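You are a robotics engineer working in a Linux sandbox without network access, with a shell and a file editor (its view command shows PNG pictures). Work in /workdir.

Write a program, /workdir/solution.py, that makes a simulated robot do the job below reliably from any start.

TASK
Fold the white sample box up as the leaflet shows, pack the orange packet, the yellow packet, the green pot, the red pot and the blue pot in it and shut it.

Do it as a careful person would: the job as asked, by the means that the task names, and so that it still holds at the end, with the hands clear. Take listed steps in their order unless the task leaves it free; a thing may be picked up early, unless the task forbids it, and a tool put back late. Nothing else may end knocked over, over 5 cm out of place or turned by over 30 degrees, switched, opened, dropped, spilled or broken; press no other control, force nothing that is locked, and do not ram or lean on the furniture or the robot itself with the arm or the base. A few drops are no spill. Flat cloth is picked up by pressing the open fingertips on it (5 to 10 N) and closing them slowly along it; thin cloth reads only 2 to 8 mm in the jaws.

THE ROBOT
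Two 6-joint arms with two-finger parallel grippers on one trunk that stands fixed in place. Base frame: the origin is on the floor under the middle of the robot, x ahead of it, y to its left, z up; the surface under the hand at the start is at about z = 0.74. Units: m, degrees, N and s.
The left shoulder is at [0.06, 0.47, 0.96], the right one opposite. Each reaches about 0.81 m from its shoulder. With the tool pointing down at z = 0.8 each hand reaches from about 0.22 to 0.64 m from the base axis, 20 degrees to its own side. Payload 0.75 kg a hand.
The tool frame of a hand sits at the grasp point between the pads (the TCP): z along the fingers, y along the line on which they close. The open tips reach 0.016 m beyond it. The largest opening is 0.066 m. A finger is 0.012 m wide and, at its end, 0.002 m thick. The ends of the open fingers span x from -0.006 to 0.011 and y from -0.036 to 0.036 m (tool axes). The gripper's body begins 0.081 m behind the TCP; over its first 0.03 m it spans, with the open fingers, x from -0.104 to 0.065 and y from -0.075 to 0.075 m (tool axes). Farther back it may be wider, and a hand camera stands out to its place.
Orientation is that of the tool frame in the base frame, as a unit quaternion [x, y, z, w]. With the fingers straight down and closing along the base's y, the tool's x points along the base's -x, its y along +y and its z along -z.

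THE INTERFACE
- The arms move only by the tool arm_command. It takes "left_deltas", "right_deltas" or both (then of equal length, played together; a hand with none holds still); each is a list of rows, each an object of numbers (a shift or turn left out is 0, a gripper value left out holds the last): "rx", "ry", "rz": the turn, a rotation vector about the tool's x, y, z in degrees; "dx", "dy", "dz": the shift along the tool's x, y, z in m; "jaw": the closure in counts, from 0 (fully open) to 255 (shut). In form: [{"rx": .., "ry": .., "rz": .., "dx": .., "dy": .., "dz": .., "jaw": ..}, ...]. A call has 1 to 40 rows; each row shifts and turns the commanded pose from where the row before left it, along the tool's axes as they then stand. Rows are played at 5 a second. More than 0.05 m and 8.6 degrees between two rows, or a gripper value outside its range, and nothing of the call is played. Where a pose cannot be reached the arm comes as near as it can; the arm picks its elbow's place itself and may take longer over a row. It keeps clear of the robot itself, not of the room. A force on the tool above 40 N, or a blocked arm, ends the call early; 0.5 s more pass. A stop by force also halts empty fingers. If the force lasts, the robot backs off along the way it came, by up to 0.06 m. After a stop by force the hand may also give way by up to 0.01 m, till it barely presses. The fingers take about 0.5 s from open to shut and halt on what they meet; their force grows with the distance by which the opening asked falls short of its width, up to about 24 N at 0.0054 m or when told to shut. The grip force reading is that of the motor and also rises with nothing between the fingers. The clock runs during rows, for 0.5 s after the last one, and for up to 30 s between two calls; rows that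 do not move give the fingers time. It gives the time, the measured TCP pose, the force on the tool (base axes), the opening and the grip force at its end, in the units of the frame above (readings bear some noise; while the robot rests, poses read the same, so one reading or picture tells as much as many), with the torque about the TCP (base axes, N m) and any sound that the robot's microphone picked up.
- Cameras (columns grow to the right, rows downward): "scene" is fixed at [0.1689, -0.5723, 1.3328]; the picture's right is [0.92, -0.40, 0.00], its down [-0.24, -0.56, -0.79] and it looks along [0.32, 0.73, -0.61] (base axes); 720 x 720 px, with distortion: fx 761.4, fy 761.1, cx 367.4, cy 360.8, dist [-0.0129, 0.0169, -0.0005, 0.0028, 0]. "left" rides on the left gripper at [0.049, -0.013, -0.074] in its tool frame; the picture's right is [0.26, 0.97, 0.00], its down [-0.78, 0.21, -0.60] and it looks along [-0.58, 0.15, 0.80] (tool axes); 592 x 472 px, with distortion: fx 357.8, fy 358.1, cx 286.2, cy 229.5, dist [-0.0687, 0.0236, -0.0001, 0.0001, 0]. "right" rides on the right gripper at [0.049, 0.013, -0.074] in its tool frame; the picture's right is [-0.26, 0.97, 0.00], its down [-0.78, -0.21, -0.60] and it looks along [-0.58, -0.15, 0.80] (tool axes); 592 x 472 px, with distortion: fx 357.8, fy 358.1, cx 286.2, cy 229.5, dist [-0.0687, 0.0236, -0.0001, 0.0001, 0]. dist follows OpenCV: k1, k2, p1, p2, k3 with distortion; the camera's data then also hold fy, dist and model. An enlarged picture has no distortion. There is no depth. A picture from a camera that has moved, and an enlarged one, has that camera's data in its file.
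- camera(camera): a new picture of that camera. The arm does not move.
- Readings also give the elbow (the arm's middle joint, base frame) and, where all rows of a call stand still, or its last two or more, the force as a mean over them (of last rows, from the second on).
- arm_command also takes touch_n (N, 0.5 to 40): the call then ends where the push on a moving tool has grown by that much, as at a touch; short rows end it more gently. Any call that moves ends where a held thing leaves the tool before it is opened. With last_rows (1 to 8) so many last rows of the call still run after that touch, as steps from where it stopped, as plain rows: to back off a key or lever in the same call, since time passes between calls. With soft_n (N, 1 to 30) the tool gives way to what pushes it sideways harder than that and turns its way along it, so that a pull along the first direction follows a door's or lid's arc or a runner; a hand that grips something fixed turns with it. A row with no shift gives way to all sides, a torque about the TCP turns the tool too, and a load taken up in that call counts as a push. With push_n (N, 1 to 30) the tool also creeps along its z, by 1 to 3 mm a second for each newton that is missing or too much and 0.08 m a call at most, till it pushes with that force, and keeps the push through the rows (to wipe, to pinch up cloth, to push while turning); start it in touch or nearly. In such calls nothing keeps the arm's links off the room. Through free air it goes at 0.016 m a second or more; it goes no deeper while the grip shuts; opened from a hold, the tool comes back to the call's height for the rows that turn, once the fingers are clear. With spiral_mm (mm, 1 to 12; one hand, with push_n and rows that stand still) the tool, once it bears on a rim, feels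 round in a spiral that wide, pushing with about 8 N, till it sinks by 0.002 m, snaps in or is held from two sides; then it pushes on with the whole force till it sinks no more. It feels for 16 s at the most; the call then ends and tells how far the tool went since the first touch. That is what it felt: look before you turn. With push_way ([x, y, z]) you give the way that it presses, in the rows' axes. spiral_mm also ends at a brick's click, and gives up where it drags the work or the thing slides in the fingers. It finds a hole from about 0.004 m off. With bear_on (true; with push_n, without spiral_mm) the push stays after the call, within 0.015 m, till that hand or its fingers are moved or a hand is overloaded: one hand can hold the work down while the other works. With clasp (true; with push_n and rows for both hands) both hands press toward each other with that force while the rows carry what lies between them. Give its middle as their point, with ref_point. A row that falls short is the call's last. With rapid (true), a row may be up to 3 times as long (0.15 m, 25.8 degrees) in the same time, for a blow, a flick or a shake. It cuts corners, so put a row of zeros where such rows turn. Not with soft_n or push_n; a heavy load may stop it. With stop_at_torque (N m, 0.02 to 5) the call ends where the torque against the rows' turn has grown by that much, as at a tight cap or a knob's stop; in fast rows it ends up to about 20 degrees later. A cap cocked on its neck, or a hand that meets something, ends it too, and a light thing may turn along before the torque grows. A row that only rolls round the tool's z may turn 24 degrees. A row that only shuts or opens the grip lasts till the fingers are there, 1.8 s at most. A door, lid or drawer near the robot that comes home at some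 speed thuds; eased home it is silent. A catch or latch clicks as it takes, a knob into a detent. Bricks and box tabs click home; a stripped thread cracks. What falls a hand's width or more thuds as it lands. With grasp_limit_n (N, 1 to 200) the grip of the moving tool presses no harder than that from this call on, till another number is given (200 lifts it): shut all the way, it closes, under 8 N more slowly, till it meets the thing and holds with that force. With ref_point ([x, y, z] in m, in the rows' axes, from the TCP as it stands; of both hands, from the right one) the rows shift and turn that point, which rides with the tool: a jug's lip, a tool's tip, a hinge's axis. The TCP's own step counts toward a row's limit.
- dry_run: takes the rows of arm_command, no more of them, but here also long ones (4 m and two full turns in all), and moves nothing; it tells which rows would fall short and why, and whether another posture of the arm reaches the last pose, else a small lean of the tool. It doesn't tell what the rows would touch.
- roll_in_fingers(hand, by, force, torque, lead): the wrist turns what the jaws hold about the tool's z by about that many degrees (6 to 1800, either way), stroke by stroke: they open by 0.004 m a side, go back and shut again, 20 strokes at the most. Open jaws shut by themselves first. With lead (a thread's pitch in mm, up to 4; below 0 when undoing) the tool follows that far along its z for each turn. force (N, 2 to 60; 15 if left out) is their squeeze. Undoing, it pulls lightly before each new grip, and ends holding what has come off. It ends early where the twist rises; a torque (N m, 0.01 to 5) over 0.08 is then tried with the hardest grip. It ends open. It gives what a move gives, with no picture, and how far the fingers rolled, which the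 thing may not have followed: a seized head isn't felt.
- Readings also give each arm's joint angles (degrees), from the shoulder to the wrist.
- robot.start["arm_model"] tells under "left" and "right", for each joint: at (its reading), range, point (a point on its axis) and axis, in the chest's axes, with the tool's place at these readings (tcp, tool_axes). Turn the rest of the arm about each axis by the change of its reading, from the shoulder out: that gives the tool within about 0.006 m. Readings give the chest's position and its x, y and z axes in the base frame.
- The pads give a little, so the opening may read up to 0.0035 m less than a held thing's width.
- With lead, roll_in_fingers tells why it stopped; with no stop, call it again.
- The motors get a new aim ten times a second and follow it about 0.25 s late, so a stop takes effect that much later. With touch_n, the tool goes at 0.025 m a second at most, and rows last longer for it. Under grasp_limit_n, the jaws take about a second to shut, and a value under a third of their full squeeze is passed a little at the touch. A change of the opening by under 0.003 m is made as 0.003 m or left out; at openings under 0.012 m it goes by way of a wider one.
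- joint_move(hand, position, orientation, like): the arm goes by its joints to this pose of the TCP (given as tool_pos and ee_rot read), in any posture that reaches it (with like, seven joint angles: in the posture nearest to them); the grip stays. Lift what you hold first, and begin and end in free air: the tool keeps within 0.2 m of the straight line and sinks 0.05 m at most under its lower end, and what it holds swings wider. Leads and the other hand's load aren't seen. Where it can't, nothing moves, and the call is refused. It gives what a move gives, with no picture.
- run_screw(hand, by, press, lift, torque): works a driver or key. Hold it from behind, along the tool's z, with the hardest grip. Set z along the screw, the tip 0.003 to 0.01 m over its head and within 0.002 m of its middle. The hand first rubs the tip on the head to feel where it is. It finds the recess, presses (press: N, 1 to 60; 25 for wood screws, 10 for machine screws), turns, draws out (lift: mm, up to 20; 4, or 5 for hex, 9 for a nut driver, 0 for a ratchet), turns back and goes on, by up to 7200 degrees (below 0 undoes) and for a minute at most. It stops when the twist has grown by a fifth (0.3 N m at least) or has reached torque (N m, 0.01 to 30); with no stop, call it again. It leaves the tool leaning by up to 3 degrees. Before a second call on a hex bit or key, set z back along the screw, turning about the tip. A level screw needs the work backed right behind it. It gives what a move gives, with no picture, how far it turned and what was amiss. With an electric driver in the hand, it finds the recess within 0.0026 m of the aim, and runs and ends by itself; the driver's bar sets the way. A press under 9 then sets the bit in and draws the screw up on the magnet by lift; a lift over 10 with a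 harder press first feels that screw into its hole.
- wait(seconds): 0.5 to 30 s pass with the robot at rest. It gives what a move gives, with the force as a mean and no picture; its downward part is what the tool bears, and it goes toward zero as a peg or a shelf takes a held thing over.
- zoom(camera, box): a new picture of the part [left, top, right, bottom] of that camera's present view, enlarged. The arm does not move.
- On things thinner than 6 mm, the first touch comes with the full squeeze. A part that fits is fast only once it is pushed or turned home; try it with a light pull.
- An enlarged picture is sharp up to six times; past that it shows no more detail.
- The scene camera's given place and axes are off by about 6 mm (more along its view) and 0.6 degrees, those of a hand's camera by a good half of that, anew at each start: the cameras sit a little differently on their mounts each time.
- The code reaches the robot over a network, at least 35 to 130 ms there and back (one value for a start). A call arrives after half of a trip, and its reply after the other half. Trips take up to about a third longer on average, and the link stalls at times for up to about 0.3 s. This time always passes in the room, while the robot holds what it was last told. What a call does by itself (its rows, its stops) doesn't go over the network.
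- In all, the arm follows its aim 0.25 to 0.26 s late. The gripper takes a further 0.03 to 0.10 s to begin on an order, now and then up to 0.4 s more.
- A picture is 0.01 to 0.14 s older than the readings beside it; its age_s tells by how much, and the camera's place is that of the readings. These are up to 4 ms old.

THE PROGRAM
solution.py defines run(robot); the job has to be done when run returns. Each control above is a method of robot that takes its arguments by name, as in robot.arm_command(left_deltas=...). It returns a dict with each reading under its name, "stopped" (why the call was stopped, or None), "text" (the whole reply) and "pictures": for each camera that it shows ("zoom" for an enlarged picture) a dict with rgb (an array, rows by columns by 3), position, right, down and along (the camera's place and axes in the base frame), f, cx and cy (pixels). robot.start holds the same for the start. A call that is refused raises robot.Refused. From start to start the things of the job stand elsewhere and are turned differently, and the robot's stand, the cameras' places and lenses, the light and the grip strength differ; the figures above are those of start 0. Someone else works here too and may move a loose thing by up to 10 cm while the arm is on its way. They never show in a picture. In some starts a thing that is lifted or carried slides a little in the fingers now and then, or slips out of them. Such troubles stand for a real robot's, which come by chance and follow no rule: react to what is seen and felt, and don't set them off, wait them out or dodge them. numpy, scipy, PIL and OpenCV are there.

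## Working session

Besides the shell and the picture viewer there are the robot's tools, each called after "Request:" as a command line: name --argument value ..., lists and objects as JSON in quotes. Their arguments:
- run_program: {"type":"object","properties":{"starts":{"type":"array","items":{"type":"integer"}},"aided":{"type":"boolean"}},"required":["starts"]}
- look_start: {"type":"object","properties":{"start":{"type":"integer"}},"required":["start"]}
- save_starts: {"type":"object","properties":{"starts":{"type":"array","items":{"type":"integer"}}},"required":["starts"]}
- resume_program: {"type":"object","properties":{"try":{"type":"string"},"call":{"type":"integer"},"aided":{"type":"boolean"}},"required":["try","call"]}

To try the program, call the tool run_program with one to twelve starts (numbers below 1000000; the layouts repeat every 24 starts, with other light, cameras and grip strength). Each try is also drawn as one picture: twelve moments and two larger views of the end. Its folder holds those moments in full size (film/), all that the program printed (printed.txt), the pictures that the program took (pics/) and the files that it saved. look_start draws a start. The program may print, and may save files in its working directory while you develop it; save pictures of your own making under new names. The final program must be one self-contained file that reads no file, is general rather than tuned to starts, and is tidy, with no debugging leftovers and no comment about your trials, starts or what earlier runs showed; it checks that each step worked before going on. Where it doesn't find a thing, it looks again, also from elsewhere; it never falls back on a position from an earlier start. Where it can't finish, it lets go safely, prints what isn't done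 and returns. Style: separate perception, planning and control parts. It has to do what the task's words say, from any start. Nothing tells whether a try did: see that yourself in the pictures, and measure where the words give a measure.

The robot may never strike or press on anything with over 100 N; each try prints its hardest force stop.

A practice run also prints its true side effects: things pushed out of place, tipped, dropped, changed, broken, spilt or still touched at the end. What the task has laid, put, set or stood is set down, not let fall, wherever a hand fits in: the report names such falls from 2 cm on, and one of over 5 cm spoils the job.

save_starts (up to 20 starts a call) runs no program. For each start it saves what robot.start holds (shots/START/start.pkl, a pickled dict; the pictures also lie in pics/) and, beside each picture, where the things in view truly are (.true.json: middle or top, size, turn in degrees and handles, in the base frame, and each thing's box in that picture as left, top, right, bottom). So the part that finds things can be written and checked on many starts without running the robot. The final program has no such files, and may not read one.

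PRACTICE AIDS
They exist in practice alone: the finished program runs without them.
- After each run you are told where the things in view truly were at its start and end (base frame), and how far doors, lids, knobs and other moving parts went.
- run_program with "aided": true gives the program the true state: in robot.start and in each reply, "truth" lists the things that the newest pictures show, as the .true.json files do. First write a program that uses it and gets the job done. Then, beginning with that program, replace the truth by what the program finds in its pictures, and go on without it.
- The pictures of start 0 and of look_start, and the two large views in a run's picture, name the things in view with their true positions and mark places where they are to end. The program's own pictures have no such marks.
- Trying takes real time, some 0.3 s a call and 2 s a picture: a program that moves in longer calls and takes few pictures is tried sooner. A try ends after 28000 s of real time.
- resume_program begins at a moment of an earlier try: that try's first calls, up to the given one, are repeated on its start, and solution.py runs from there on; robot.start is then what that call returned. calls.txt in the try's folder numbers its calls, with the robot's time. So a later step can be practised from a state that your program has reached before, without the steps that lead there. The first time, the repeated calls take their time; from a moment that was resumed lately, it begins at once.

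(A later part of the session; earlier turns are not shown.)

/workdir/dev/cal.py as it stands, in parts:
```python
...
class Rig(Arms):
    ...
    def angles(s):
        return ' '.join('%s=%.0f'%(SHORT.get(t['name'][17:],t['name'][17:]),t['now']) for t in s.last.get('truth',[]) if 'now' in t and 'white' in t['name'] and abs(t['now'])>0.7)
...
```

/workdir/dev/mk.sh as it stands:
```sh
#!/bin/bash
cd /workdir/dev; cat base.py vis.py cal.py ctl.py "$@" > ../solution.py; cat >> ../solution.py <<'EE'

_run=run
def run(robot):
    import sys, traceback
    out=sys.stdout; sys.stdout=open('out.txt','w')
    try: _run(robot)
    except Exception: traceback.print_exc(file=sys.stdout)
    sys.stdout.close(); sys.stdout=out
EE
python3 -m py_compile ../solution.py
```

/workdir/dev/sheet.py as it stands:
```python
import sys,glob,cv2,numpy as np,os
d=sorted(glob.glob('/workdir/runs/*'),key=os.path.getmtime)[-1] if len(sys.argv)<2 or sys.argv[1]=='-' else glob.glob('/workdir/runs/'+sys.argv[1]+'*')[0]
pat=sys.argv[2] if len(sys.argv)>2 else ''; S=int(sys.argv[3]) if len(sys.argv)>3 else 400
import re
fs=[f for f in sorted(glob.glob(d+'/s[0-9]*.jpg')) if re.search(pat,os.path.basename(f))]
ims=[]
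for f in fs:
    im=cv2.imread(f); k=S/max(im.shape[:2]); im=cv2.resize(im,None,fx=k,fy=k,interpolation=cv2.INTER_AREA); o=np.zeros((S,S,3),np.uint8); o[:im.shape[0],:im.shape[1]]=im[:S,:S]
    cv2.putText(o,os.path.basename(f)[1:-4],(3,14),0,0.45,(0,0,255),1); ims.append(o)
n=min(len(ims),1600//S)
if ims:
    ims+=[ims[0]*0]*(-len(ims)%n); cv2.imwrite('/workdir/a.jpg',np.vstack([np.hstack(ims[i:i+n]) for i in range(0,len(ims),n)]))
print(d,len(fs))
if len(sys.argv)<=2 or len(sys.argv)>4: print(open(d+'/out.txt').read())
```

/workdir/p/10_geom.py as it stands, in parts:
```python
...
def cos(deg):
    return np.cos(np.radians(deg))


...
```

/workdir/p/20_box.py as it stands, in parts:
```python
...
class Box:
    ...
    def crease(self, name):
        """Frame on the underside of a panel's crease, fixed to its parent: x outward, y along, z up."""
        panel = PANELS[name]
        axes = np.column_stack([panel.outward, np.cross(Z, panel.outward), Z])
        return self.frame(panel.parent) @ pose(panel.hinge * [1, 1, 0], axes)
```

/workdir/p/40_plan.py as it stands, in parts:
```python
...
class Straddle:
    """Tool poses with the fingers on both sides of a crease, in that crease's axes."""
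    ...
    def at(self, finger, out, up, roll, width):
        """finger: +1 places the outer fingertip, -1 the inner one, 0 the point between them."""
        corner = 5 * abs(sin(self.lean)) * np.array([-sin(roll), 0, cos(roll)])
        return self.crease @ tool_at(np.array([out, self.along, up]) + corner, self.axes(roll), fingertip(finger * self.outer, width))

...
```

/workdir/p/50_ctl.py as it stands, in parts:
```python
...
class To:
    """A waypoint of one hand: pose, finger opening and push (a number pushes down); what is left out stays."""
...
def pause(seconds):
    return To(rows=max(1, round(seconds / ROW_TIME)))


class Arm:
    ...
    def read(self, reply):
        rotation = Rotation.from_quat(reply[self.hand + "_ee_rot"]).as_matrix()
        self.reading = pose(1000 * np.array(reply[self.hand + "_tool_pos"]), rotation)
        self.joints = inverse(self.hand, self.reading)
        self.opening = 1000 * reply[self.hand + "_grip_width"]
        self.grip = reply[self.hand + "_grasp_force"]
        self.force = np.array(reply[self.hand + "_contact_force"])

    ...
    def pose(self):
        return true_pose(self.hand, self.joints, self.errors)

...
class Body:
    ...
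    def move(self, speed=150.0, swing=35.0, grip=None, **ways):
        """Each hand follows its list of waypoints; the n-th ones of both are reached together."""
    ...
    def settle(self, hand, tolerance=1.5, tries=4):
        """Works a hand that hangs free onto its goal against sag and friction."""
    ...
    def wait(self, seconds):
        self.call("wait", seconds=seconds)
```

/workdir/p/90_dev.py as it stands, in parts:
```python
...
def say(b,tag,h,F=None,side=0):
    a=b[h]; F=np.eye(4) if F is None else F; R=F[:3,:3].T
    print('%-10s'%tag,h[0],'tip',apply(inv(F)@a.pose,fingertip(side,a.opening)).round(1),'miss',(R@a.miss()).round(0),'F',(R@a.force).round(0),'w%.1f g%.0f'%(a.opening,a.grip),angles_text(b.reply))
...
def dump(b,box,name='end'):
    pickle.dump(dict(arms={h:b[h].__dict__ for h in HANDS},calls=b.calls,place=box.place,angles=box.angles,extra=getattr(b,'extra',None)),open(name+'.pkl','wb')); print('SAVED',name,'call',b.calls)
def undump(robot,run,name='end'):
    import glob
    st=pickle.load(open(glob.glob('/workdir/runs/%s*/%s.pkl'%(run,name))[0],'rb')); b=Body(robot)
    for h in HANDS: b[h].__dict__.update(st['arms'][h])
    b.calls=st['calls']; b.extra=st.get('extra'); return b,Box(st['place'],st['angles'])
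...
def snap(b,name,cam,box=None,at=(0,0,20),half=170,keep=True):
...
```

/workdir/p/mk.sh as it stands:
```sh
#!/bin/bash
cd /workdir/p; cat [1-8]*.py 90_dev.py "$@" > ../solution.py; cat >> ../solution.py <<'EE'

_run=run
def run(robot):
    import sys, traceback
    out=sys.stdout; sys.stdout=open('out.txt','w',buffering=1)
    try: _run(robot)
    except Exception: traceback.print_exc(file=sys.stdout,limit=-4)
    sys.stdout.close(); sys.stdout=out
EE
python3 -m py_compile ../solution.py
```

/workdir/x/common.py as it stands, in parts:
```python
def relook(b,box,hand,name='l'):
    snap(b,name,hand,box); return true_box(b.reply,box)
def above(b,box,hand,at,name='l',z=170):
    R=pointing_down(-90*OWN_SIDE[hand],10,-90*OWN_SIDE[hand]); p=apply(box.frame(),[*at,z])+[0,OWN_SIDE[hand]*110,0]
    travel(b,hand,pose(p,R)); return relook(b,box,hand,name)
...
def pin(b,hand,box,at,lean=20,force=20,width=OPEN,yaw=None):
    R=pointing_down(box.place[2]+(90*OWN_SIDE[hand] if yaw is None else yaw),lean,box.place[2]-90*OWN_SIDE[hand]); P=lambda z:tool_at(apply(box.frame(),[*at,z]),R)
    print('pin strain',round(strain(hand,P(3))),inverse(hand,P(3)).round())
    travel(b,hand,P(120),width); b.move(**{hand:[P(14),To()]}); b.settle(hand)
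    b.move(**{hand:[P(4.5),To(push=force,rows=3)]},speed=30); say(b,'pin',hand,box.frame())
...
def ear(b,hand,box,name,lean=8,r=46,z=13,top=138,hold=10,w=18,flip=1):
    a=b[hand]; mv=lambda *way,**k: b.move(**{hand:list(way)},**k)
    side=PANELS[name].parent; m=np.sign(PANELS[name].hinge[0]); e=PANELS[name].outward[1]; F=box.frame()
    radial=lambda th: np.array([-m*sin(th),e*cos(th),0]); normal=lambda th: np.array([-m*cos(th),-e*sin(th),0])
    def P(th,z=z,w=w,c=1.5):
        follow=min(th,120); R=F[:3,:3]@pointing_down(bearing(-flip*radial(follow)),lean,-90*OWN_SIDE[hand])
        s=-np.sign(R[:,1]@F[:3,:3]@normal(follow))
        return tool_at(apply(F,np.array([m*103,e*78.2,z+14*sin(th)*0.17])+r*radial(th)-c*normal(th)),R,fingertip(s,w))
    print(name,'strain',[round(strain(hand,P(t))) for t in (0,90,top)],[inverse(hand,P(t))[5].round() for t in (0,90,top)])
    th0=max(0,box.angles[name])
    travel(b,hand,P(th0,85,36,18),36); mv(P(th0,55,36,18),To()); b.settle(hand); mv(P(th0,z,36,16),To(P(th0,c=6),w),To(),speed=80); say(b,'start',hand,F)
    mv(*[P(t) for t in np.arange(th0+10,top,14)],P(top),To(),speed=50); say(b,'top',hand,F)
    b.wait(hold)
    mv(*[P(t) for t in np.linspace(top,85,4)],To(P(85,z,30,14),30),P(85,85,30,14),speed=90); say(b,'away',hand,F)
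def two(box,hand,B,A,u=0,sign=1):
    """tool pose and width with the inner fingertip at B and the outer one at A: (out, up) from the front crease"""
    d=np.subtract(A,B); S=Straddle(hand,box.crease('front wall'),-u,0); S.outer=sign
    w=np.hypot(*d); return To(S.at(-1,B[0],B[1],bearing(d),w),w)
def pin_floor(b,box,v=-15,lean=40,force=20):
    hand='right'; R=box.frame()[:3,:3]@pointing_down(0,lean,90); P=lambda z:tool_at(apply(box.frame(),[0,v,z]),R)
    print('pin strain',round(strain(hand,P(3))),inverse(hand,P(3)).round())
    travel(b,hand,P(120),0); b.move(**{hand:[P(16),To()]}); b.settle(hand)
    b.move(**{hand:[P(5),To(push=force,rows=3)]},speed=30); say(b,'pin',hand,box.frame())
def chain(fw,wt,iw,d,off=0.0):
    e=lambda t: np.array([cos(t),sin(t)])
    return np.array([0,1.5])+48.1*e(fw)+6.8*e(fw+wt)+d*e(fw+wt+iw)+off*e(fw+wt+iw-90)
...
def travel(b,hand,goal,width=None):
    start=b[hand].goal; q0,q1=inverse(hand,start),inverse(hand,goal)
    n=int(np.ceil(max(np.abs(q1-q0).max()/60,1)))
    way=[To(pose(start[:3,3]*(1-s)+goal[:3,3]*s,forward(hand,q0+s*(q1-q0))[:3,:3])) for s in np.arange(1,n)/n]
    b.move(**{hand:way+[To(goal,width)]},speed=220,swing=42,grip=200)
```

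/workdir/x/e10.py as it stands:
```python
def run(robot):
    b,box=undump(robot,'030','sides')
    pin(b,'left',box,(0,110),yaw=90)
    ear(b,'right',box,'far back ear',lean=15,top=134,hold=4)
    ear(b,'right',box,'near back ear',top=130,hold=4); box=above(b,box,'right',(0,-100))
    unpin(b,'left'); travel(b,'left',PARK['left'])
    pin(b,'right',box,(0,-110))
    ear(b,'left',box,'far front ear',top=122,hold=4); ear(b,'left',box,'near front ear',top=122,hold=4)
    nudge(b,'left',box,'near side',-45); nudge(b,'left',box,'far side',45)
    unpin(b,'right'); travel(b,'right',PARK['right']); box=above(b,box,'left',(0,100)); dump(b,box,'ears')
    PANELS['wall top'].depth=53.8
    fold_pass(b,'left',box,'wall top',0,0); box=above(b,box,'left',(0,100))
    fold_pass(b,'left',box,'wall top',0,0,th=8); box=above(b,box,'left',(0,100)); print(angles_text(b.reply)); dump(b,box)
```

Request:
resume_program --try "030_start6" --call 122 --aided true

```text
start 6: the program ran to its end; ended at 307 s after 30 calls; force stops 1, the hardest at 40 N; side effects: sample box back is still touched; picture: runs/041_start6/film.png
truly, at the start (base frame, m): white sample box middle [0.389, 0.011, 0.741], turned -177.0 degrees; orange packet middle [0.598, -0.048, 0.75], turned -99.0 degrees; white sample box inside top [0.389, 0.01, 0.743], turned -177.0 degrees; yellow packet middle [0.607, -0.196, 0.75], turned -97.0 degrees; green pot middle [0.554, 0.194, 0.75], turned -89.0 degrees; red pot middle [0.6, 0.108, 0.75], turned -102.0 degrees; blue pot middle [0.596, 0.031, 0.75], turned -80.0 degrees; white sample box wall top middle [0.382, 0.144, 0.741], turned to -0.0 degrees (shut 90.0, open 0.0); white sample box inner wall middle [0.38, 0.171, 0.741],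 turned to 0.0 degrees (shut 90.0, open 0.0); white sample box front wall middle [0.383, 0.117, 0.741], turned to -0.0 degrees (shut 90.0, open 0.0); white sample box right front ear middle [0.258, 0.112, 0.741], turned to -0.0 degrees (shut 90.0, open 0.0); white sample box back wall middle [0.395, -0.094, 0.741], turned to -0.0 degrees (shut 90.0, open 0.0); white sample box right back ear middle [0.27, -0.101, 0.741], turned to 0.0 degrees (shut 90.0, open 0.0); white sample box lid middle [0.401, -0.195, 0.741], turned to 0.0 degrees (shut 90.0, open 0.0); white sample box right lid wing middle [0.286, -0.204, 0.741], turned to 0.0 degrees (shut 90.0, open 0.0); white sample box right side middle [0.264, 0.004, 0.741], turned to 0.0 degrees (shut 90.0, open 0.0)
truly, at the end (base frame, m): white sample box middle [0.388, 0.07, 0.741], turned -180.0 degrees; orange packet middle [0.598, -0.048, 0.75], turned -99.0 degrees; white sample box inside top [0.388, 0.068, 0.743], turned -180.0 degrees; yellow packet middle [0.607, -0.196, 0.75], turned -97.0 degrees; green pot middle [0.555, 0.194, 0.75], turned -89.0 degrees; red pot middle [0.6, 0.108, 0.75], turned -102.0 degrees; blue pot middle [0.596, 0.031, 0.75], turned -80.0 degrees; white sample box back wall middle [0.389, -0.036, 0.741], turned to -0.0 degrees (shut 90.0, open 0.0); white sample box left front ear middle [0.495, 0.178, 0.765], turned to 10.5 degrees (shut 90.0, open 0.0); white sample box lid middle [0.389, -0.136, 0.741], turned to 0.0 degrees (shut 90.0, open 0.0); white sample box right back ear middle [0.306, -0.017, 0.771], turned to 70.9 degrees (shut 90.0, open 0.0); white sample box left back ear middle [0.478, -0.016, 0.774], turned to 70.8 degrees (shut 90.0, open 0.0); white sample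 box left side middle [0.5, 0.071, 0.763], turned to 63.4 degrees (shut 90.0, open 0.0); white sample box front wall middle [0.388, 0.176, 0.742], turned to 0.0 degrees (shut 90.0, open 0.0); white sample box wall top middle [0.387, 0.203, 0.742], turned to 0.3 degrees (shut 90.0, open 0.0); white sample box inner wall middle [0.387, 0.23, 0.742], turned to -0.0 degrees (shut 90.0, open 0.0)
truly, parts that move: white sample box wall top turns from 90 (shut) to 0 (open) degrees: -0 at the start, -0 to 0.3 on the way, 0.3 at the end; white sample box inner wall turns from 90 (shut) to 0 (open) degrees: 0 at the start, 0 to 0 on the way, -0 at the end; white sample box front wall turns from 90 (shut) to 0 (open) degrees: -0 at the start, -0 to 0.1 on the way, 0 at the end; white sample box right front ear turns from 90 (shut) to 0 (open) degrees: -0 at the start, -1.2 to -0 on the way, -1.2 at the end; white sample box back wall turns from 90 (shut) to 0 (open) degrees: -0 at the start, -0 to -0 on the way, -0 at the end; white sample box right back ear turns from 90 (shut) to 0 (open) degrees: 0 at the start, 0 to 70.9 on the way, 70.9 at the end; white sample box lid turns from 90 (shut) to 0 (open) degrees: 0 at the start, -0.1 to 0.1 on the way, 0 at the end; white sample box right lid wing turns from 90 (shut) to 0 (open) degrees: 0 at the start, 0 to 0.9 on the way, 0.9 at the end
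```

```bash
cd /workdir; python3 dev/sheet.py - '' 320 1 | cut -c1-170 | tail -n +10
```

```text
top        r tip [-66.2 -45.3  14.9] miss [-5.  3.  1.] F [-2. -6.  1.] w18.3 g1 SN=77 SF=70 @391,69,2,-1
away       r tip [-56.7 -82.3  84.9] miss [-0.  1.  5.] F [ 0. -0. -3.] w30.3 g0 SN=77 SF=70 @390,69,2,-1
pin strain -64 [ 47.  44.  86.  22.  37. 121.]
pin        r tip [  -0.7 -111.1    6.2] miss [ 1.  1. -2.] F [ 1.  0. 27.] w66.0 g0 WF=1 SN=77 SF=70 @390,70,2,0
far front ear strain [-65, -67, -56] [np.float64(65.0), np.float64(-32.0), np.float64(-64.0)]
start      l tip [119.5 126.6  36. ] miss [-19.  -3. -23.] F [11. -1. 13.] w19.2 g4 EFF=-3 SF=54 WF=1 @388,70,1,0
   TEXT 152 ['stops so far: 1, the hardest at 40 N', 'stopped in row 16 (left hand): the force on the tool passed its limit at 40 N (the readings are from after the stop)
Traceback (most recent call last):
  File "solution.py", line 592, in run
    ear(b,'left',box,'far front ear',top=122,hold=4); ear(b,'left',box,'near front ear',top=122,hold=4)
    ~~~^^^^^^^^^^^^^^^^^^^^^^^^^^^^^^^^^^^^^^^^^^^^^
  File "solution.py", line 560, in ear
    mv(*[P(t) for t in np.arange(th0+10,top,14)],P(top),To(),speed=50); say(b,'top',hand,F)
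    ~~^^^^^^^^^^^^^^^^^^^^^^^^^^^^^^^^^^^^^^^^^^^^^^^^^^^^^^^^^^^^^^^^
  File "solution.py", line 550, in <lambda>
    a=b[hand]; mv=lambda *way,**k: b.move(**{hand:list(way)},**k)
                                   ~~~~~~^^^^^^^^^^^^^^^^^^^^^^^^
  File "solution.py", line 388, in move
    raise Setback(reply["stopped"] or "a pose was out of reach")
<run_path>.Setback: stopped in row 16 (left hand): the force on the tool passed its limit at 40 N (the readings are from after the stop); the commanded pose is now the me
```

```bash
cd /workdir; python3 - <<'E'
s=open('x/common.py').read()
s=s.replace("travel(b,hand,P(th0,85,36,18),36); mv(P(th0,55,36,18),To()); b.settle(hand); mv(P(th0,z,36,16),To(P(th0,c=6),w),To(),speed=80)","c0=13+48*cos(box.angles[side]); travel(b,hand,P(th0,85,44,c0),44); mv(P(th0,58,44,c0),To()); b.settle(hand); mv(P(th0,z,44,c0),To(P(th0,c=6),w),To(),speed=80)")
open('x/common.py','w').write(s)
s=open('x/e10.py').read()
s=s.replace("top=134,hold=4","top=130,hold=4,w=14").replace("top=130,hold=4)","top=128,hold=4,w=14)").replace("top=122,hold=4","top=122,hold=4,w=14")
s=s.replace("pin(b,'right',box,(0,-110))","pin(b,'right',box,(0,-110)); box=above(b,box,'left',(0,0))")
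open('x/e10.py','w').write(s)
E
cd p; ./mk.sh ../x/common.py ../x/e10.py
```

```text
(no output)
```

Request:
resume_program --try "030_start6" --call 122 --aided true

```text
start 6: the program ran to its end; ended at 423 s after 90 calls; force stops 0; side effects: none; picture: runs/042_start6/film.png
truly, at the start (base frame, m): white sample box middle [0.389, 0.011, 0.741], turned -177.0 degrees; orange packet middle [0.598, -0.048, 0.75], turned -99.0 degrees; white sample box inside top [0.389, 0.01, 0.743], turned -177.0 degrees; yellow packet middle [0.607, -0.196, 0.75], turned -97.0 degrees; green pot middle [0.554, 0.194, 0.75], turned -89.0 degrees; red pot middle [0.6, 0.108, 0.75], turned -102.0 degrees; blue pot middle [0.596, 0.031, 0.75], turned -80.0 degrees; white sample box wall top middle [0.382, 0.144, 0.741], turned to -0.0 degrees (shut 90.0, open 0.0); white sample box inner wall middle [0.38, 0.171, 0.741], turned to 0.0 degrees (shut 90.0, open 0.0); white sample box front wall middle [0.383, 0.117, 0.741], turned to -0.0 degrees (shut 90.0, open 0.0); white sample box right front ear middle [0.258, 0.112, 0.741], turned to -0.0 degrees (shut 90.0, open 0.0); white sample box back wall middle [0.395, -0.094, 0.741], turned to -0.0 degrees (shut 90.0, open 0.0); white sample box right back ear middle [0.27, -0.101, 0.741], turned to 0.0 degrees (shut 90.0, open 0.0); white sample box lid middle [0.401, -0.195, 0.741], turned to 0.0 degrees (shut 90.0, open 0.0); white sample box right lid wing middle [0.286, -0.204, 0.741], turned to 0.0 degrees (shut 90.0, open 0.0); white sample box right side middle [0.264, 0.004, 0.741], turned to 0.0 degrees (shut 90.0, open 0.0)
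truly, at the end (base frame, m): white sample box middle [0.39, 0.066, 0.742], turned 180.0 degrees; orange packet middle [0.598, -0.048, 0.75], turned -99.0 degrees; white sample box inside top [0.39, 0.064, 0.743], turned 180.0 degrees; yellow packet middle [0.607, -0.196, 0.75], turned -97.0 degrees; green pot middle [0.555, 0.194, 0.75], turned -89.0 degrees; red pot middle [0.6, 0.108, 0.75], turned -102.0 degrees; blue pot middle [0.596, 0.031, 0.75], turned -80.0 degrees; white sample box inner wall middle [0.391, 0.224, 0.752], turned to -0.8 degrees (shut 90.0, open 0.0); white sample box wall top middle [0.39, 0.199, 0.743], turned to 20.9 degrees (shut 90.0, open 0.0); white sample box front wall middle [0.39, 0.171, 0.742], turned to -0.0 degrees (shut 90.0, open 0.0); white sample box right front ear middle [0.312, 0.154, 0.77], turned to 71.3 degrees (shut 90.0, open 0.0); white sample box left front ear middle [0.469, 0.153, 0.77], turned to 70.1 degrees (shut 90.0, open 0.0); white sample box right side middle [0.285, 0.066, 0.765], turned to 80.8 degrees (shut 90.0, open 0.0); white sample box left side middle [0.496, 0.065, 0.765], turned to 80.2 degrees (shut 90.0, open 0.0); small red t-shirt middle [0.476, 0.505, 0.742], its own corners (two of the hem, then the upper outer ends) [[0.244, 0.339, 0.742], [0.244, 0.672, 0.742], [0.591, 0.758, 0.743], [0.591, 0.253, 0.743]], the middle of its top edge [0.679, 0.505, 0.742], 100% lying open; upright grey clip middle [0.425, -0.41, 0.753], turned -90.0 degrees
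truly, parts that move: white sample box wall top turns from 90 (shut) to 0 (open) degrees: -0 at the start, -0 to 43.8 on the way, 20.9 at the end; white sample box inner wall turns from 90 (shut) to 0 (open) degrees: 0 at the start, -1.3 to 14.8 on the way, -0.8 at the end; white sample box front wall turns from 90 (shut) to 0 (open) degrees: -0 at the start, -0.4 to 0.1 on the way, -0 at the end; white sample box right front ear turns from 90 (shut) to 0 (open) degrees: -0 at the start, -1.2 to 124.1 on the way, 71.3 at the end; white sample box back wall turns from 90 (shut) to 0 (open) degrees: -0 at the start, -0.2 to 0.4 on the way, 0.1 at the end; white sample box right back ear turns from 90 (shut) to 0 (open) degrees: 0 at the start, 0 to 69.9 on the way, 69.8 at the end; white sample box lid turns from 90 (shut) to 0 (open) degrees: 0 at the start, 0 to 0.1 on the way, 0 at the end; white sample box right lid wing turns from 90 (shut) to 0 (open) degrees: 0 at the start, 0 to 0.9 on the way, 0.9 at the end
```

```bash
cd /workdir; python3 dev/sheet.py - '' 320 1 | cut -c1-170 | grep -v strain
```

```text
/workdir/runs/042_start6 5
pin        l tip [ -1.  110.3   4.7] miss [ 1. -0. -0.] F [-1. -0. 31.] w65.4 g0 SN=80 SF=79 @390,69,2,0
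start      r tip [ 104.3 -125.4   17.9] miss [-2.  1. -5.] F [-0.  0.  1.] w14.1 g0 WF=1 SF=79 SN=80 @390,69,2,0
top        r tip [ 68.  -44.5  16.1] miss [2. 0. 0.] F [-7. -7.  1.] w13.2 g2 SF=73 SN=80 WF=1 @390,69,1,0
away       r tip [ 56.7 -85.1  85.7] miss [0. 3. 5.] F [ 0. -0. -3.] w29.7 g0 SF=76 SN=80 WF=1 @390,69,2,-1
start      r tip [-101.  -124.7   11.1] miss [-1.  0.  2.] F [ 1. -0.  2.] w13.5 g0 SN=80 SF=76 @390,69,2,-1
top        r tip [-65.2 -48.7  13.9] miss [-4.  4.  2.] F [-2. -5.  2.] w13.5 g0 SN=78 SF=76 @390,69,2,-1
away       r tip [-58.1 -84.7  84.1] miss [1. 3. 5.] F [ 0.  1. -2.] w29.7 g0 SN=77 SF=76 @390,69,2,-1
pin        r tip [  -0.8 -110.5    6. ] miss [ 1.  0. -1.] F [ 1.  2. 30.] w66.0 g0 WF=1 SN=77 SF=76 @391,71,2,0
start      l tip [102.9 124.4  17.5] miss [-1. -0. -5.] F [ 4. -2. -1.] w14.1 g1 EFF=5 ENB=70 EFB=68 SF=79 @391,71,1,0
top        l tip [68.8 50.7 17.9] miss [-2. -1. -2.] F [-4.  4.  1.] w14.1 g0 EFF=122 SF=78 ENB=70 EFB=68 @391,71,1,0
away       l tip [57.7 79.7 88. ] miss [-1.  2.  1.] F [ 0. -1. -3.] w30.0 g0 EFF=70 ENB=70 EFB=68 SF=76 @391,70,1,0
start      l tip [-100.4  123.3   16. ] miss [-2.  1. -3.] F [-1.  1.  1.] w14.1 g0 ENB=70 EFB=68 SN=77 @391,70,1,0
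top        l tip [-63.   50.3  16.9] miss [-4. -1. -1.] F [-3.  3.  2.] w14.1 g0 ENF=123 SN=83 ENB=70 EFB=68 @391,70,1,0
away       l tip [-57.2  81.7  90.8] miss [ 0. -0. -1.] F [ 0. -0. -3.] w30.0 g0 ENF=71 ENB=70 EFB=68 SN=78 @391,70,1,0
nudge      l tip [  1.2 -44.3  34.4] miss [-2. -1. -2.] F [ 4. -4.  0.] w41.1 g0 SN=85 ENF=71 ENB=70 EFB=68 @391,70,1,0
away       l tip [ 21.2 -44.9  81.1] miss [ 1. -0. -1.] F [-1.  0. -3.] w40.8 g0 SN=81 ENB=70 ENF=71 EFB=68 WF=1 @391,70,1,0
nudge      l tip [ 3.6 46.5 32.2] miss [-4. -1. -0.] F [10. -7. -3.] w41.4 g2 SF=92 EFF=70 ENB=70 EFB=68 @391,70,2,0
away       l tip [20.2 43.1 79.5] miss [2. 2. 0.] F [ 0. -0. -3.] w40.8 g0 SF=80 ENB=70 EFF=70 EFB=68 WF=1 @391,70,2,0
SAVED ears call 184
wall top 0
B          l tip [-3.9  0.7  3.2] miss [-0. -1. -1.] F [ 9.  3. 25.] w64.2 g0 EFF=70 ENF=71 SN=81 SF=80 ENB=70 EFB=68 @391,70,2,0
A          l tip [-7.2  4.5  6.8] miss [ 3. -4. -0.] F [ 1. -7. 13.] w66.0 g1 ENF=71 EFF=70 SN=81 SF=80 ENB=70 EFB=68 @390,67,2,0
  eB 0.15 rB 1.73 eA 0.91 rA -5.15 r0 -2.57
   [ 0.6   0.1  -2.17]
pinch      l tip [-7.3  3.7  2.9] miss [ 2. -3. -0.] F [ 9.  5. 22.] w59.1 g13 ENF=71 EFF=70 SN=81 SF=80 ENB=70 EFB=68 @390,67,2,0
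   [ 1.19 -0.06 -1.69]
roll14     l tip [-7.2  4.   3.5] miss [ 3. -4. -0.] F [ 9.  6. 22.] w58.2 g9 IW=10 WT=10 ENF=71 EFF=70 SN=81 SF=80 ENB=70 EFB=68 @390,67,2,0
roll24     l tip [-8.2  3.3  3.6] miss [ 3. -3. -0.] F [11.  6. 25.] w57.3 g7 IW=15 WT=17 ENF=71 EFF=70 SN=81 SF=80 ENB=70 EFB=68 @390,66,2,0
away       l tip [-9.3 -0.  69.5] miss [2. 0. 0.] F [-3. -4. -2.] w64.5 g0 IW=-1 WT=3 EFF=70 ENF=71 SF=80 SN=81 EFB=68 ENB=70 @390,66,2,0
wall top 8
pinch      l tip [-8.5 -2.1  2.8] miss [-1.  2. -0.] F [ 8.  4. 26.] w63.6 g8 WT=4 EFF=70 ENF=71 SF=80 SN=81 EFB=68 ENB=70 @390,66,2,0
roll20     l tip [-8.7 -2.1  3.4] miss [2. 2. 0.] F [ 6.  3. 22.] w61.8 g7 IW=12 WT=17 EFF=70 ENF=71 SF=80 SN=81 EFB=68 ENB=70 @390,66,2,0
roll32     l tip [-8.9 -2.   3.3] miss [2. 2. 0.] F [ 8.  3. 24.] w60.0 g8 IW=15 WT=29 EFF=70 ENF=71 SF=80 SN=81 EFB=68 ENB=70 @390,66,2,0
roll46     l tip [-4.3 -2.4  3.8] miss [-1.  3.  1.] F [10.  4. 26.] w54.3 g6 IW=14 WT=44 EFF=70 ENF=71 SF=80 SN=81 EFB=68 ENB=70 @390,66,2,0
away       l tip [-3.3 -0.7 68.7] miss [-1.  1.  1.] F [-3. -4. -2.] w65.7 g0 WT=21 EFF=70 ENF=71 SF=80 SN=81 EFB=68 ENB=70 @390,66,2,0
WT=21 ENF=71 EFF=70 SN=81 SF=80 @390,66,2,0
SAVED end call 212
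```

```bash
cd /workdir; cat > x/e11.py <<'E'
def roll_in(b,box,h='left'):
    mv=lambda *way,**k: b.move(left=list(way),**k)
    S=Straddle(h,box.crease('front wall'),0,0); C=S.crease
    fw,wt,iw=[box.angles[k] for k in ('front wall','wall top','inner wall')]
    B=lambda fw,wt,iw,d=33,off=3.5: S.at(-1,*chain(fw,wt,iw,d,off),-45,51)
    mv(To(B(fw,wt,iw,75,30),51),B(fw,wt,iw,33,18),To()); b.settle(h)
    for k in ((fw+3,wt+2,iw+1),(58,55,5),(70,62,8),(77,70,10)):
        mv(B(*k),To(),speed=60); say(b,'push',h,C,-S.outer)
    for k in ((80,80,12),(82,92,14),(84,102,18),(87,108,28),(89,108,46),(90,100,68)):
        mv(two(box,h,chain(*k,33,3.5),(1.5+20*cos(k[0]),21)),To(),speed=40); say(b,'roll',h,C,-S.outer); snap(b,'roll','scene',box,(0,80,30))
    mv(To(width=0),pause(1),grip=200); say(b,'squeeze',h,C,-S.outer); snap(b,'squeeze','scene',box,(0,80,30)); dump(b,box,'squeezed')
    mv(To(width=30,rows=3),pause(1),pose([0,0,70])@b[h].goal); say(b,'away',h,C,-S.outer); snap(b,'end','scene',box,(0,80,30))
    box=relook(b,box,h); dump(b,box)
def run(robot):
    b,box=undump(robot,'042'); h='left'; mv=lambda *way,**k: b.move(left=list(way),**k)
    S=Straddle(h,box.crease('front wall'),0,0); C=S.crease; w=24; r0=-42
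    A=lambda o,u,r=r0: S.at(1,o,u,r,w)
    H=lambda *k,d=25: S.at(0,*chain(*k,d),sum(k)-90,0)
    travel(b,h,A(116,90),w)
    pin_floor(b,box,v=-45)
    mv(A(112,14),To()); b.settle(h); mv(A(104,7),A(84,7),A(74,12),A(*chain(10,26,5,23,1.5)),To(),speed=40); say(b,'under',h,C,S.outer)
    mv(To(H(16,27,5),0,rows=4),pause(.6),grip=24); say(b,'pinch',h,C,0)
    if b[h].opening<1: return
    mv(*[H(fw,28,6) for fw in (30,45,60,75)],To(),swing=25,speed=80); say(b,'up',h,C,0); b.wait(2)
    for way in (((62,40,9),(48,55,12)),((36,72,15),(26,90,16))):
        mv(*[H(*k) for k in way],To(),swing=25,speed=60); say(b,'bend',h,C,0)
    b.wait(3)
    mv(H(40,50,3),To(width=30,rows=2),H(40,50,3,d=80),To(),speed=70,grip=200); say(b,'away',h,C,0)
    box=relook(b,box,h); dump(b,box,'creased')
    roll_in(b,box)
E
cd p; ./mk.sh ../x/common.py ../x/e11.py
```

```text
(no output)
```

Request:
resume_program --try "042_start6" --call 212 --aided true

```text
start 6: the program ran to its end; ended at 470 s after 31 calls; force stops 1, the hardest at 41 N; side effects: sample box is still touched; sample box front is still touched; sample box inner is still touched; picture: runs/043_start6/film.png
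truly, at the start (base frame, m): white sample box middle [0.389, 0.011, 0.741], turned -177.0 degrees; orange packet middle [0.598, -0.048, 0.75], turned -99.0 degrees; white sample box inside top [0.389, 0.01, 0.743], turned -177.0 degrees; yellow packet middle [0.607, -0.196, 0.75], turned -97.0 degrees; green pot middle [0.554, 0.194, 0.75], turned -89.0 degrees; red pot middle [0.6, 0.108, 0.75], turned -102.0 degrees; blue pot middle [0.596, 0.031, 0.75], turned -80.0 degrees; white sample box wall top middle [0.382, 0.144, 0.741], turned to -0.0 degrees (shut 90.0, open 0.0); white sample box inner wall middle [0.38, 0.171, 0.741], turned to 0.0 degrees (shut 90.0, open 0.0); white sample box front wall middle [0.383, 0.117, 0.741], turned to -0.0 degrees (shut 90.0, open 0.0); white sample box right front ear middle [0.258, 0.112, 0.741], turned to -0.0 degrees (shut 90.0, open 0.0); white sample box back wall middle [0.395, -0.094, 0.741], turned to -0.0 degrees (shut 90.0, open 0.0); white sample box right back ear middle [0.27, -0.101, 0.741], turned to 0.0 degrees (shut 90.0, open 0.0); white sample box lid middle [0.401, -0.195, 0.741], turned to 0.0 degrees (shut 90.0, open 0.0); white sample box right lid wing middle [0.286, -0.204, 0.741], turned to 0.0 degrees (shut 90.0, open 0.0); white sample box right side middle [0.264, 0.004, 0.741], turned to 0.0 degrees (shut 90.0, open 0.0)
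truly, at the end (base frame, m): white sample box middle [0.391, 0.066, 0.741], turned 180.0 degrees; orange packet middle [0.598, -0.048, 0.75], turned -99.0 degrees; white sample box inside top [0.391, 0.065, 0.743], turned 180.0 degrees; yellow packet middle [0.607, -0.196, 0.75], turned -97.0 degrees; green pot middle [0.555, 0.194, 0.75], turned -89.0 degrees; red pot middle [0.6, 0.108, 0.75], turned -102.0 degrees; blue pot middle [0.596, 0.031, 0.75], turned -80.0 degrees; white sample box wall top middle [0.391, 0.144, 0.79], turned to 78.2 degrees (shut 90.0, open 0.0); white sample box inner wall middle [0.391, 0.118, 0.791], turned to 10.6 degrees (shut 90.0, open 0.0); white sample box front wall middle [0.391, 0.148, 0.766], turned to 90.1 degrees (shut 90.0, open 0.0); white sample box back wall middle [0.391, -0.039, 0.741], turned to 0.0 degrees (shut 90.0, open 0.0); white sample box left front ear middle [0.468, 0.132, 0.767], turned to 116.4 degrees (shut 90.0, open 0.0); white sample box right back ear middle [0.313, -0.021, 0.767], turned to 69.8 degrees (shut 90.0, open 0.0); white sample box left back ear middle [0.469, -0.022, 0.767], turned to 68.5 degrees (shut 90.0, open 0.0); white sample box right front ear middle [0.314, 0.132, 0.767], turned to 116.0 degrees (shut 90.0, open 0.0); white sample box left side middle [0.494, 0.066, 0.766], turned to 86.5 degrees (shut 90.0, open 0.0)
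truly, parts that move: white sample box wall top turns from 90 (shut) to 0 (open) degrees: -0 at the start, -0 to 91 on the way, 78.2 at the end; white sample box inner wall turns from 90 (shut) to 0 (open) degrees: 0 at the start, -1.3 to 14.8 on the way, 10.6 at the end; white sample box front wall turns from 90 (shut) to 0 (open) degrees: -0 at the start, -0.4 to 92 on the way, 90.1 at the end; white sample box right front ear turns from 90 (shut) to 0 (open) degrees: -0 at the start, -1.2 to 124.1 on the way, 116 at the end; white sample box back wall turns from 90 (shut) to 0 (open) degrees: -0 at the start, -0.2 to 0.4 on the way, 0 at the end; white sample box right back ear turns from 90 (shut) to 0 (open) degrees: 0 at the start, 0 to 69.8 on the way, 69.8 at the end; white sample box lid turns from 90 (shut) to 0 (open) degrees: 0 at the start, 0 to 0.1 on the way, -0 at the end; white sample box right lid wing turns from 90 (shut) to 0 (open) degrees: 0 at the start, 0 to 0.9 on the way, 0.9 at the end
```

```bash
cd /workdir; python3 dev/sheet.py - '' 320 1 | sed 's/ENB=70//; s/EFB=68//' | cut -c1-200 | grep -v strain
```

```text
/workdir/runs/043_start6 4
pin        r tip [  0.2 -45.8   4.9] miss [-0.  1.  0.] F [-3. -5. 27.] w0.0 g26   SN=81 SF=80 WT=21 @390,66,1,0
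under      l tip [71.9 -2.2 26. ] miss [-0.  2.  2.] F [-1. -3. -5.] w24.3 g0 IW=3 WT=28 FW=11   EFF=70 ENF=71 SN=81 @390,66,1,0
pinch      l tip [67.7 -0.3 34.6] miss [0. 0. 3.] F [-3. -5. -1.] w2.1 g20 IW=4 WT=29 FW=16   EFF=70 ENF=71 SN=81 @390,66,1,0
up         l tip [ 6.2 -0.5 74.1] miss [-3.  1.  4.] F [ 6.  5. -3.] w2.1 g20 IW=4 WT=30 FW=76   EFF=85 ENF=85 SN=74 @390,67,1,0
bend       l tip [17.5 -0.8 68.2] miss [ 3.  1. -2.] F [5. 6. 5.] w2.1 g21 IW=10 WT=45 FW=60   EFF=78 ENF=79 SN=74 @390,67,1,0
bend       l tip [24.1 -1.1 49.3] miss [-0.  1. -2.] F [9. 8. 9.] w2.1 g21 IW=9 WT=90 FW=36 EFF=72 ENF=72   SN=74 @390,67,1,0
away       l tip [ 34.5  -1.1 115.3] miss [-2.  1.  4.] F [-0. -1. -3.] w30.3 g0 IW=1   WT=51 FW=38 SN=75 SF=74 EFF=70 @390,67,1,0
SAVED creased call 228
push       l tip [36.7 -2.9 74.2] miss [-1.  3. -1.] F [2. 2. 2.] w51.3 g0 IW=1 WT=52 FW=43 EFF=70 ENF=71 SN=75 SF=74 @390,67,1,0
push       l tip [10.9 -4.6 80.3] miss [-1.  4. -1.] F [3. 2. 1.] w51.0 g0 IW=2 WT=61 FW=56 EFF=76 ENF=77 SN=73 SF=72 @390,67,1,0
push       l tip [-8.5 -4.2 76.2] miss [-3.  4. -1.] F [3. 2. 2.] w51.3 g0 IW=3 WT=69 FW=66 EFF=80 ENF=81 SN=73 SF=72 @390,67,1,0
push       l tip [-23.2  -4.3  70.7] miss [-1.  4. -3.] F [3. 4. 5.] w51.3 g1 WT=70 IW=4 FW=77 EFF=98 ENF=97 SN=74 SF=73 @390,67,1,0
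roll       l tip [-29.   -6.1  64.2] miss [-1.  6. -5.] F [4. 3. 8.] w52.2 g3 WT=71 IW=5 FW=85 EFF=109 ENF=108 SN=77 SF=76 @390,67,1,0
roll       l tip [-33.5  -5.8  56.3] miss [ 0.  5. -7.] F [1. 1. 3.] w47.1 g1 WT=75 IW=6 FW=91 EFF=119  ENF=118 SN=83 SF=83 @390,67,1,0
roll       l tip [-34.1  -6.7  53.1] miss [  0.   7. -14.] F [15. 13. 28.] w41.4 g2 WT=73 IW=13 FW=92 EFF=121  ENF=120 SN=85 SF=85 @390,67,1,0
   TEXT 243 ['stops so far: 1, the hardest at 41 N', 'stopped in row 3 (left hand): the force on the tool passed its limit at 41 N (the readings are from after the stop); the commanded pose is now the
Traceback (most recent call last):
  File "solution.py", line 614, in run
    roll_in(b,box)
    ~~~~~~~^^^^^^^
  File "solution.py", line 594, in roll_in
    mv(two(box,h,chain(*k,33,3.5),(1.5+20*cos(k[0]),21)),To(),speed=40); say(b,'roll',h,C,-S.outer); snap(b,'roll','scene',box,(0,80,30))
    ~~^^^^^^^^^^^^^^^^^^^^^^^^^^^^^^^^^^^^^^^^^^^^^^^^^^^^^^^^^^^^^^^^^
  File "solution.py", line 586, in <lambda>
    mv=lambda *way,**k: b.move(left=list(way),**k)
                        ~~~~~~^^^^^^^^^^^^^^^^^^^^
  File "solution.py", line 388, in move
    raise Setback(reply["stopped"] or "a pose was out of reach")
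<run_path>.Setback: stopped in row 3 (left hand): the force on the tool passed its limit at 41 N (the readings are from after the stop); the commanded pose is now the measured one
```

```bash
cd /workdir; cat > x/e12.py <<'E'
def run(robot):
    b,box=undump(robot,'043','creased'); h='left'; mv=lambda *way,**k: b.move(left=list(way),**k)
    S=Straddle(h,box.crease('front wall'),0,0); C=S.crease
    fw,wt,iw=[box.angles[k] for k in ('front wall','wall top','inner wall')]
    P=lambda o,u: S.at(-1,o,u,-45,51)
    B=lambda fw,wt,iw,d=33,off=3.5: P(*chain(fw,wt,iw,d,off))
    mv(To(B(fw,wt,iw,75,30),51),B(fw,wt,iw,33,18),To()); b.settle(h)
    mv(B(fw+3,wt+2,iw+1),B(56,58,3,28),P(-4,72),To(),speed=60); say(b,'push',h,C,-S.outer)
    for o,u,f in ((-10,66,2),(-13,60,5),(-14,55,7),(-14,52,9),(-14,54,5),(-14,56,3),(-14,52,9),(-14,55,4),(-15,51,10),(-15,54,4),(-16,50,10)):
        mv(To(P(o,u),push=f,rows=2),To(),speed=30); say(b,'%d,%d,%d'%(o,u,f),h,C,-S.outer)
    snap(b,'roll','scene',box,(0,80,30)); dump(b,box)
E
cd p; ./mk.sh ../x/common.py ../x/e12.py
```

```text
(no output)
```

Request:
resume_program --try "043_start6" --call 228 --aided true

```text
start 6: the program ran to its end; ended at 476 s after 17 calls; force stops 0; side effects: sample box is still touched; sample box inner is still touched; picture: runs/044_start6/film.png
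truly, at the start (base frame, m): white sample box middle [0.389, 0.011, 0.741], turned -177.0 degrees; orange packet middle [0.598, -0.048, 0.75], turned -99.0 degrees; white sample box inside top [0.389, 0.01, 0.743], turned -177.0 degrees; yellow packet middle [0.607, -0.196, 0.75], turned -97.0 degrees; green pot middle [0.554, 0.194, 0.75], turned -89.0 degrees; red pot middle [0.6, 0.108, 0.75], turned -102.0 degrees; blue pot middle [0.596, 0.031, 0.75], turned -80.0 degrees; white sample box wall top middle [0.382, 0.144, 0.741], turned to -0.0 degrees (shut 90.0, open 0.0); white sample box inner wall middle [0.38, 0.171, 0.741], turned to 0.0 degrees (shut 90.0, open 0.0); white sample box front wall middle [0.383, 0.117, 0.741], turned to -0.0 degrees (shut 90.0, open 0.0); white sample box right front ear middle [0.258, 0.112, 0.741], turned to -0.0 degrees (shut 90.0, open 0.0); white sample box back wall middle [0.395, -0.094, 0.741], turned to -0.0 degrees (shut 90.0, open 0.0); white sample box right back ear middle [0.27, -0.101, 0.741], turned to 0.0 degrees (shut 90.0, open 0.0); white sample box lid middle [0.401, -0.195, 0.741], turned to 0.0 degrees (shut 90.0, open 0.0); white sample box right lid wing middle [0.286, -0.204, 0.741], turned to 0.0 degrees (shut 90.0, open 0.0); white sample box right side middle [0.264, 0.004, 0.741], turned to 0.0 degrees (shut 90.0, open 0.0)
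truly, at the end (base frame, m): white sample box middle [0.39, 0.067, 0.741], turned -180.0 degrees; orange packet middle [0.598, -0.048, 0.75], turned -99.0 degrees; white sample box inside top [0.39, 0.065, 0.743], turned -180.0 degrees; yellow packet middle [0.607, -0.196, 0.75], turned -97.0 degrees; green pot middle [0.555, 0.194, 0.75], turned -89.0 degrees; red pot middle [0.6, 0.108, 0.75], turned -102.0 degrees; blue pot middle [0.596, 0.031, 0.75], turned -80.0 degrees; white sample box wall top middle [0.39, 0.165, 0.786], turned to 96.8 degrees (shut 90.0, open 0.0); white sample box front wall middle [0.39, 0.159, 0.764], turned to 65.5 degrees (shut 90.0, open 0.0); white sample box inner wall middle [0.39, 0.138, 0.79], turned to 11.6 degrees (shut 90.0, open 0.0); white sample box back wall middle [0.391, -0.039, 0.742], turned to 0.0 degrees (shut 90.0, open 0.0); white sample box left front ear middle [0.463, 0.144, 0.766], turned to 91.8 degrees (shut 90.0, open 0.0); white sample box right front ear middle [0.318, 0.144, 0.765], turned to 91.3 degrees (shut 90.0, open 0.0); white sample box right back ear middle [0.314, -0.021, 0.765], turned to 69.8 degrees (shut 90.0, open 0.0); white sample box left back ear middle [0.467, -0.021, 0.765], turned to 68.5 degrees (shut 90.0, open 0.0); white sample box right side middle [0.289, 0.067, 0.766], turned to 90.1 degrees (shut 90.0, open 0.0)
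truly, parts that move: white sample box wall top turns from 90 (shut) to 0 (open) degrees: -0 at the start, -0 to 99 on the way, 96.8 at the end; white sample box inner wall turns from 90 (shut) to 0 (open) degrees: 0 at the start, -0.8 to 11.6 on the way, 11.6 at the end; white sample box front wall turns from 90 (shut) to 0 (open) degrees: -0 at the start, -0 to 76.8 on the way, 65.5 at the end; white sample box right front ear turns from 90 (shut) to 0 (open) degrees: -0 at the start, -0 to 95.5 on the way, 91.3 at the end; white sample box back wall turns from 90 (shut) to 0 (open) degrees: -0 at the start, -0 to -0 on the way, 0 at the end; white sample box right back ear turns from 90 (shut) to 0 (open) degrees: 0 at the start, 0 to 69.8 on the way, 69.8 at the end; white sample box lid turns from 90 (shut) to 0 (open) degrees: 0 at the start, 0 to 0 on the way, -0 at the end; white sample box right lid wing turns from 90 (shut) to 0 (open) degrees: 0 at the start, 0 to 0.9 on the way, 0.9 at the end
```

```bash
cd /workdir; python3 dev/sheet.py - '' 320 1 | sed 's/ENB=70//; s/EFB=68//' | cut -c1-200 | grep -v strain
```

```text
/workdir/runs/044_start6 1
push       l tip [-2.3 -1.9 71.8] miss [-2.  2. -0.] F [3. 3. 2.] w51.0 g0 WT=69 IW=3 FW=65 EFF=80 ENF=80 SN=73 SF=72 WF=1 @390,67,1,0
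-10,66,2   l tip [-10.3  -2.1  66.7] miss [ 0.  2. -1.] F [2. 4. 6.] w51.6 g2 WT=76 IW=5 FW=68 EFF=90 ENF=89 SN=74 SF=74 WF=1 @390,67,1,0
-13,60,5   l tip [-13.1  -2.   61.1] miss [-0.  2. -1.] F [ 2.  3. 10.] w51.9 g2 WT=84 IW=7 FW=68 EFF=95 ENF=94 SN=80 SF=79 WF=1 @390,67,1,0
-14,55,7   l tip [-13.9  -2.2  55.4] miss [-1.  2. -0.] F [ 1.  1. 10.] w52.2 g3 WT=93 IW=8 FW=67 EFF=96 ENF=96 SN=86 SF=86 WF=1 @390,67,1,0
-14,52,9   l tip [-13.4  -2.1  51.9] miss [-1.  2.  0.] F [ 3.  3. 11.] w52.2 g3 WT=99 FW=65 IW=9 EFF=95 ENF=94 SN=90 SF=89 WF=1 @390,67,1,0
-14,54,5   l tip [-11.9  -1.9  52.3] miss [-2.  2.  1.] F [ 0. -2. -0.] w51.3 g1 WT=99 FW=64 IW=9 EFF=93 ENF=92 SN=90 SF=89 WF=1 @390,67,1,0
-14,56,3   l tip [-11.9  -2.2  54.4] miss [-2.  2.  1.] F [-0. -2. -0.] w51.3 g1 WT=96 IW=8 FW=64 EFF=90 ENF=89 SN=88 SF=88 WF=1 @390,67,1,0
-14,52,9   l tip [-12.7  -2.1  52. ] miss [-2.  2.  0.] F [ 3.  4. 14.] w52.2 g4 WT=99 FW=64 IW=9 EFF=90 ENF=89 SN=90 SF=90 WF=1 @390,67,1,0
-14,55,4   l tip [-12.1  -2.3  52.2] miss [-2.  2.  2.] F [ 1. -1.  0.] w51.3 g1 WT=99 FW=64 IW=9 EFF=89 ENF=88 SN=90 SF=90 WF=1 @390,67,1,0
-15,51,10  l tip [-13.4  -2.4  51.4] miss [-2.  2. -0.] F [ 6.  6. 19.] w52.8 g5 WT=97 FW=65 IW=12 EFF=92 ENF=91 SN=90 SF=90 WF=1 @390,67,1,0
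-15,54,4   l tip [-13.3  -2.3  52.1] miss [-2.  2.  2.] F [2. 1. 2.] w51.6 g1 WT=98 FW=65 IW=10 EFF=89 ENF=89 SN=90 SF=90 WF=1 @390,67,1,0
-16,50,10  l tip [-14.2  -2.4  51.4] miss [-2.  3. -1.] F [ 7.  5. 18.] w52.5 g4 WT=97 FW=66 IW=12 EFF=91 ENF=91 SN=90 SF=90 WF=1 @390,67,1,0
SAVED end call 245
```

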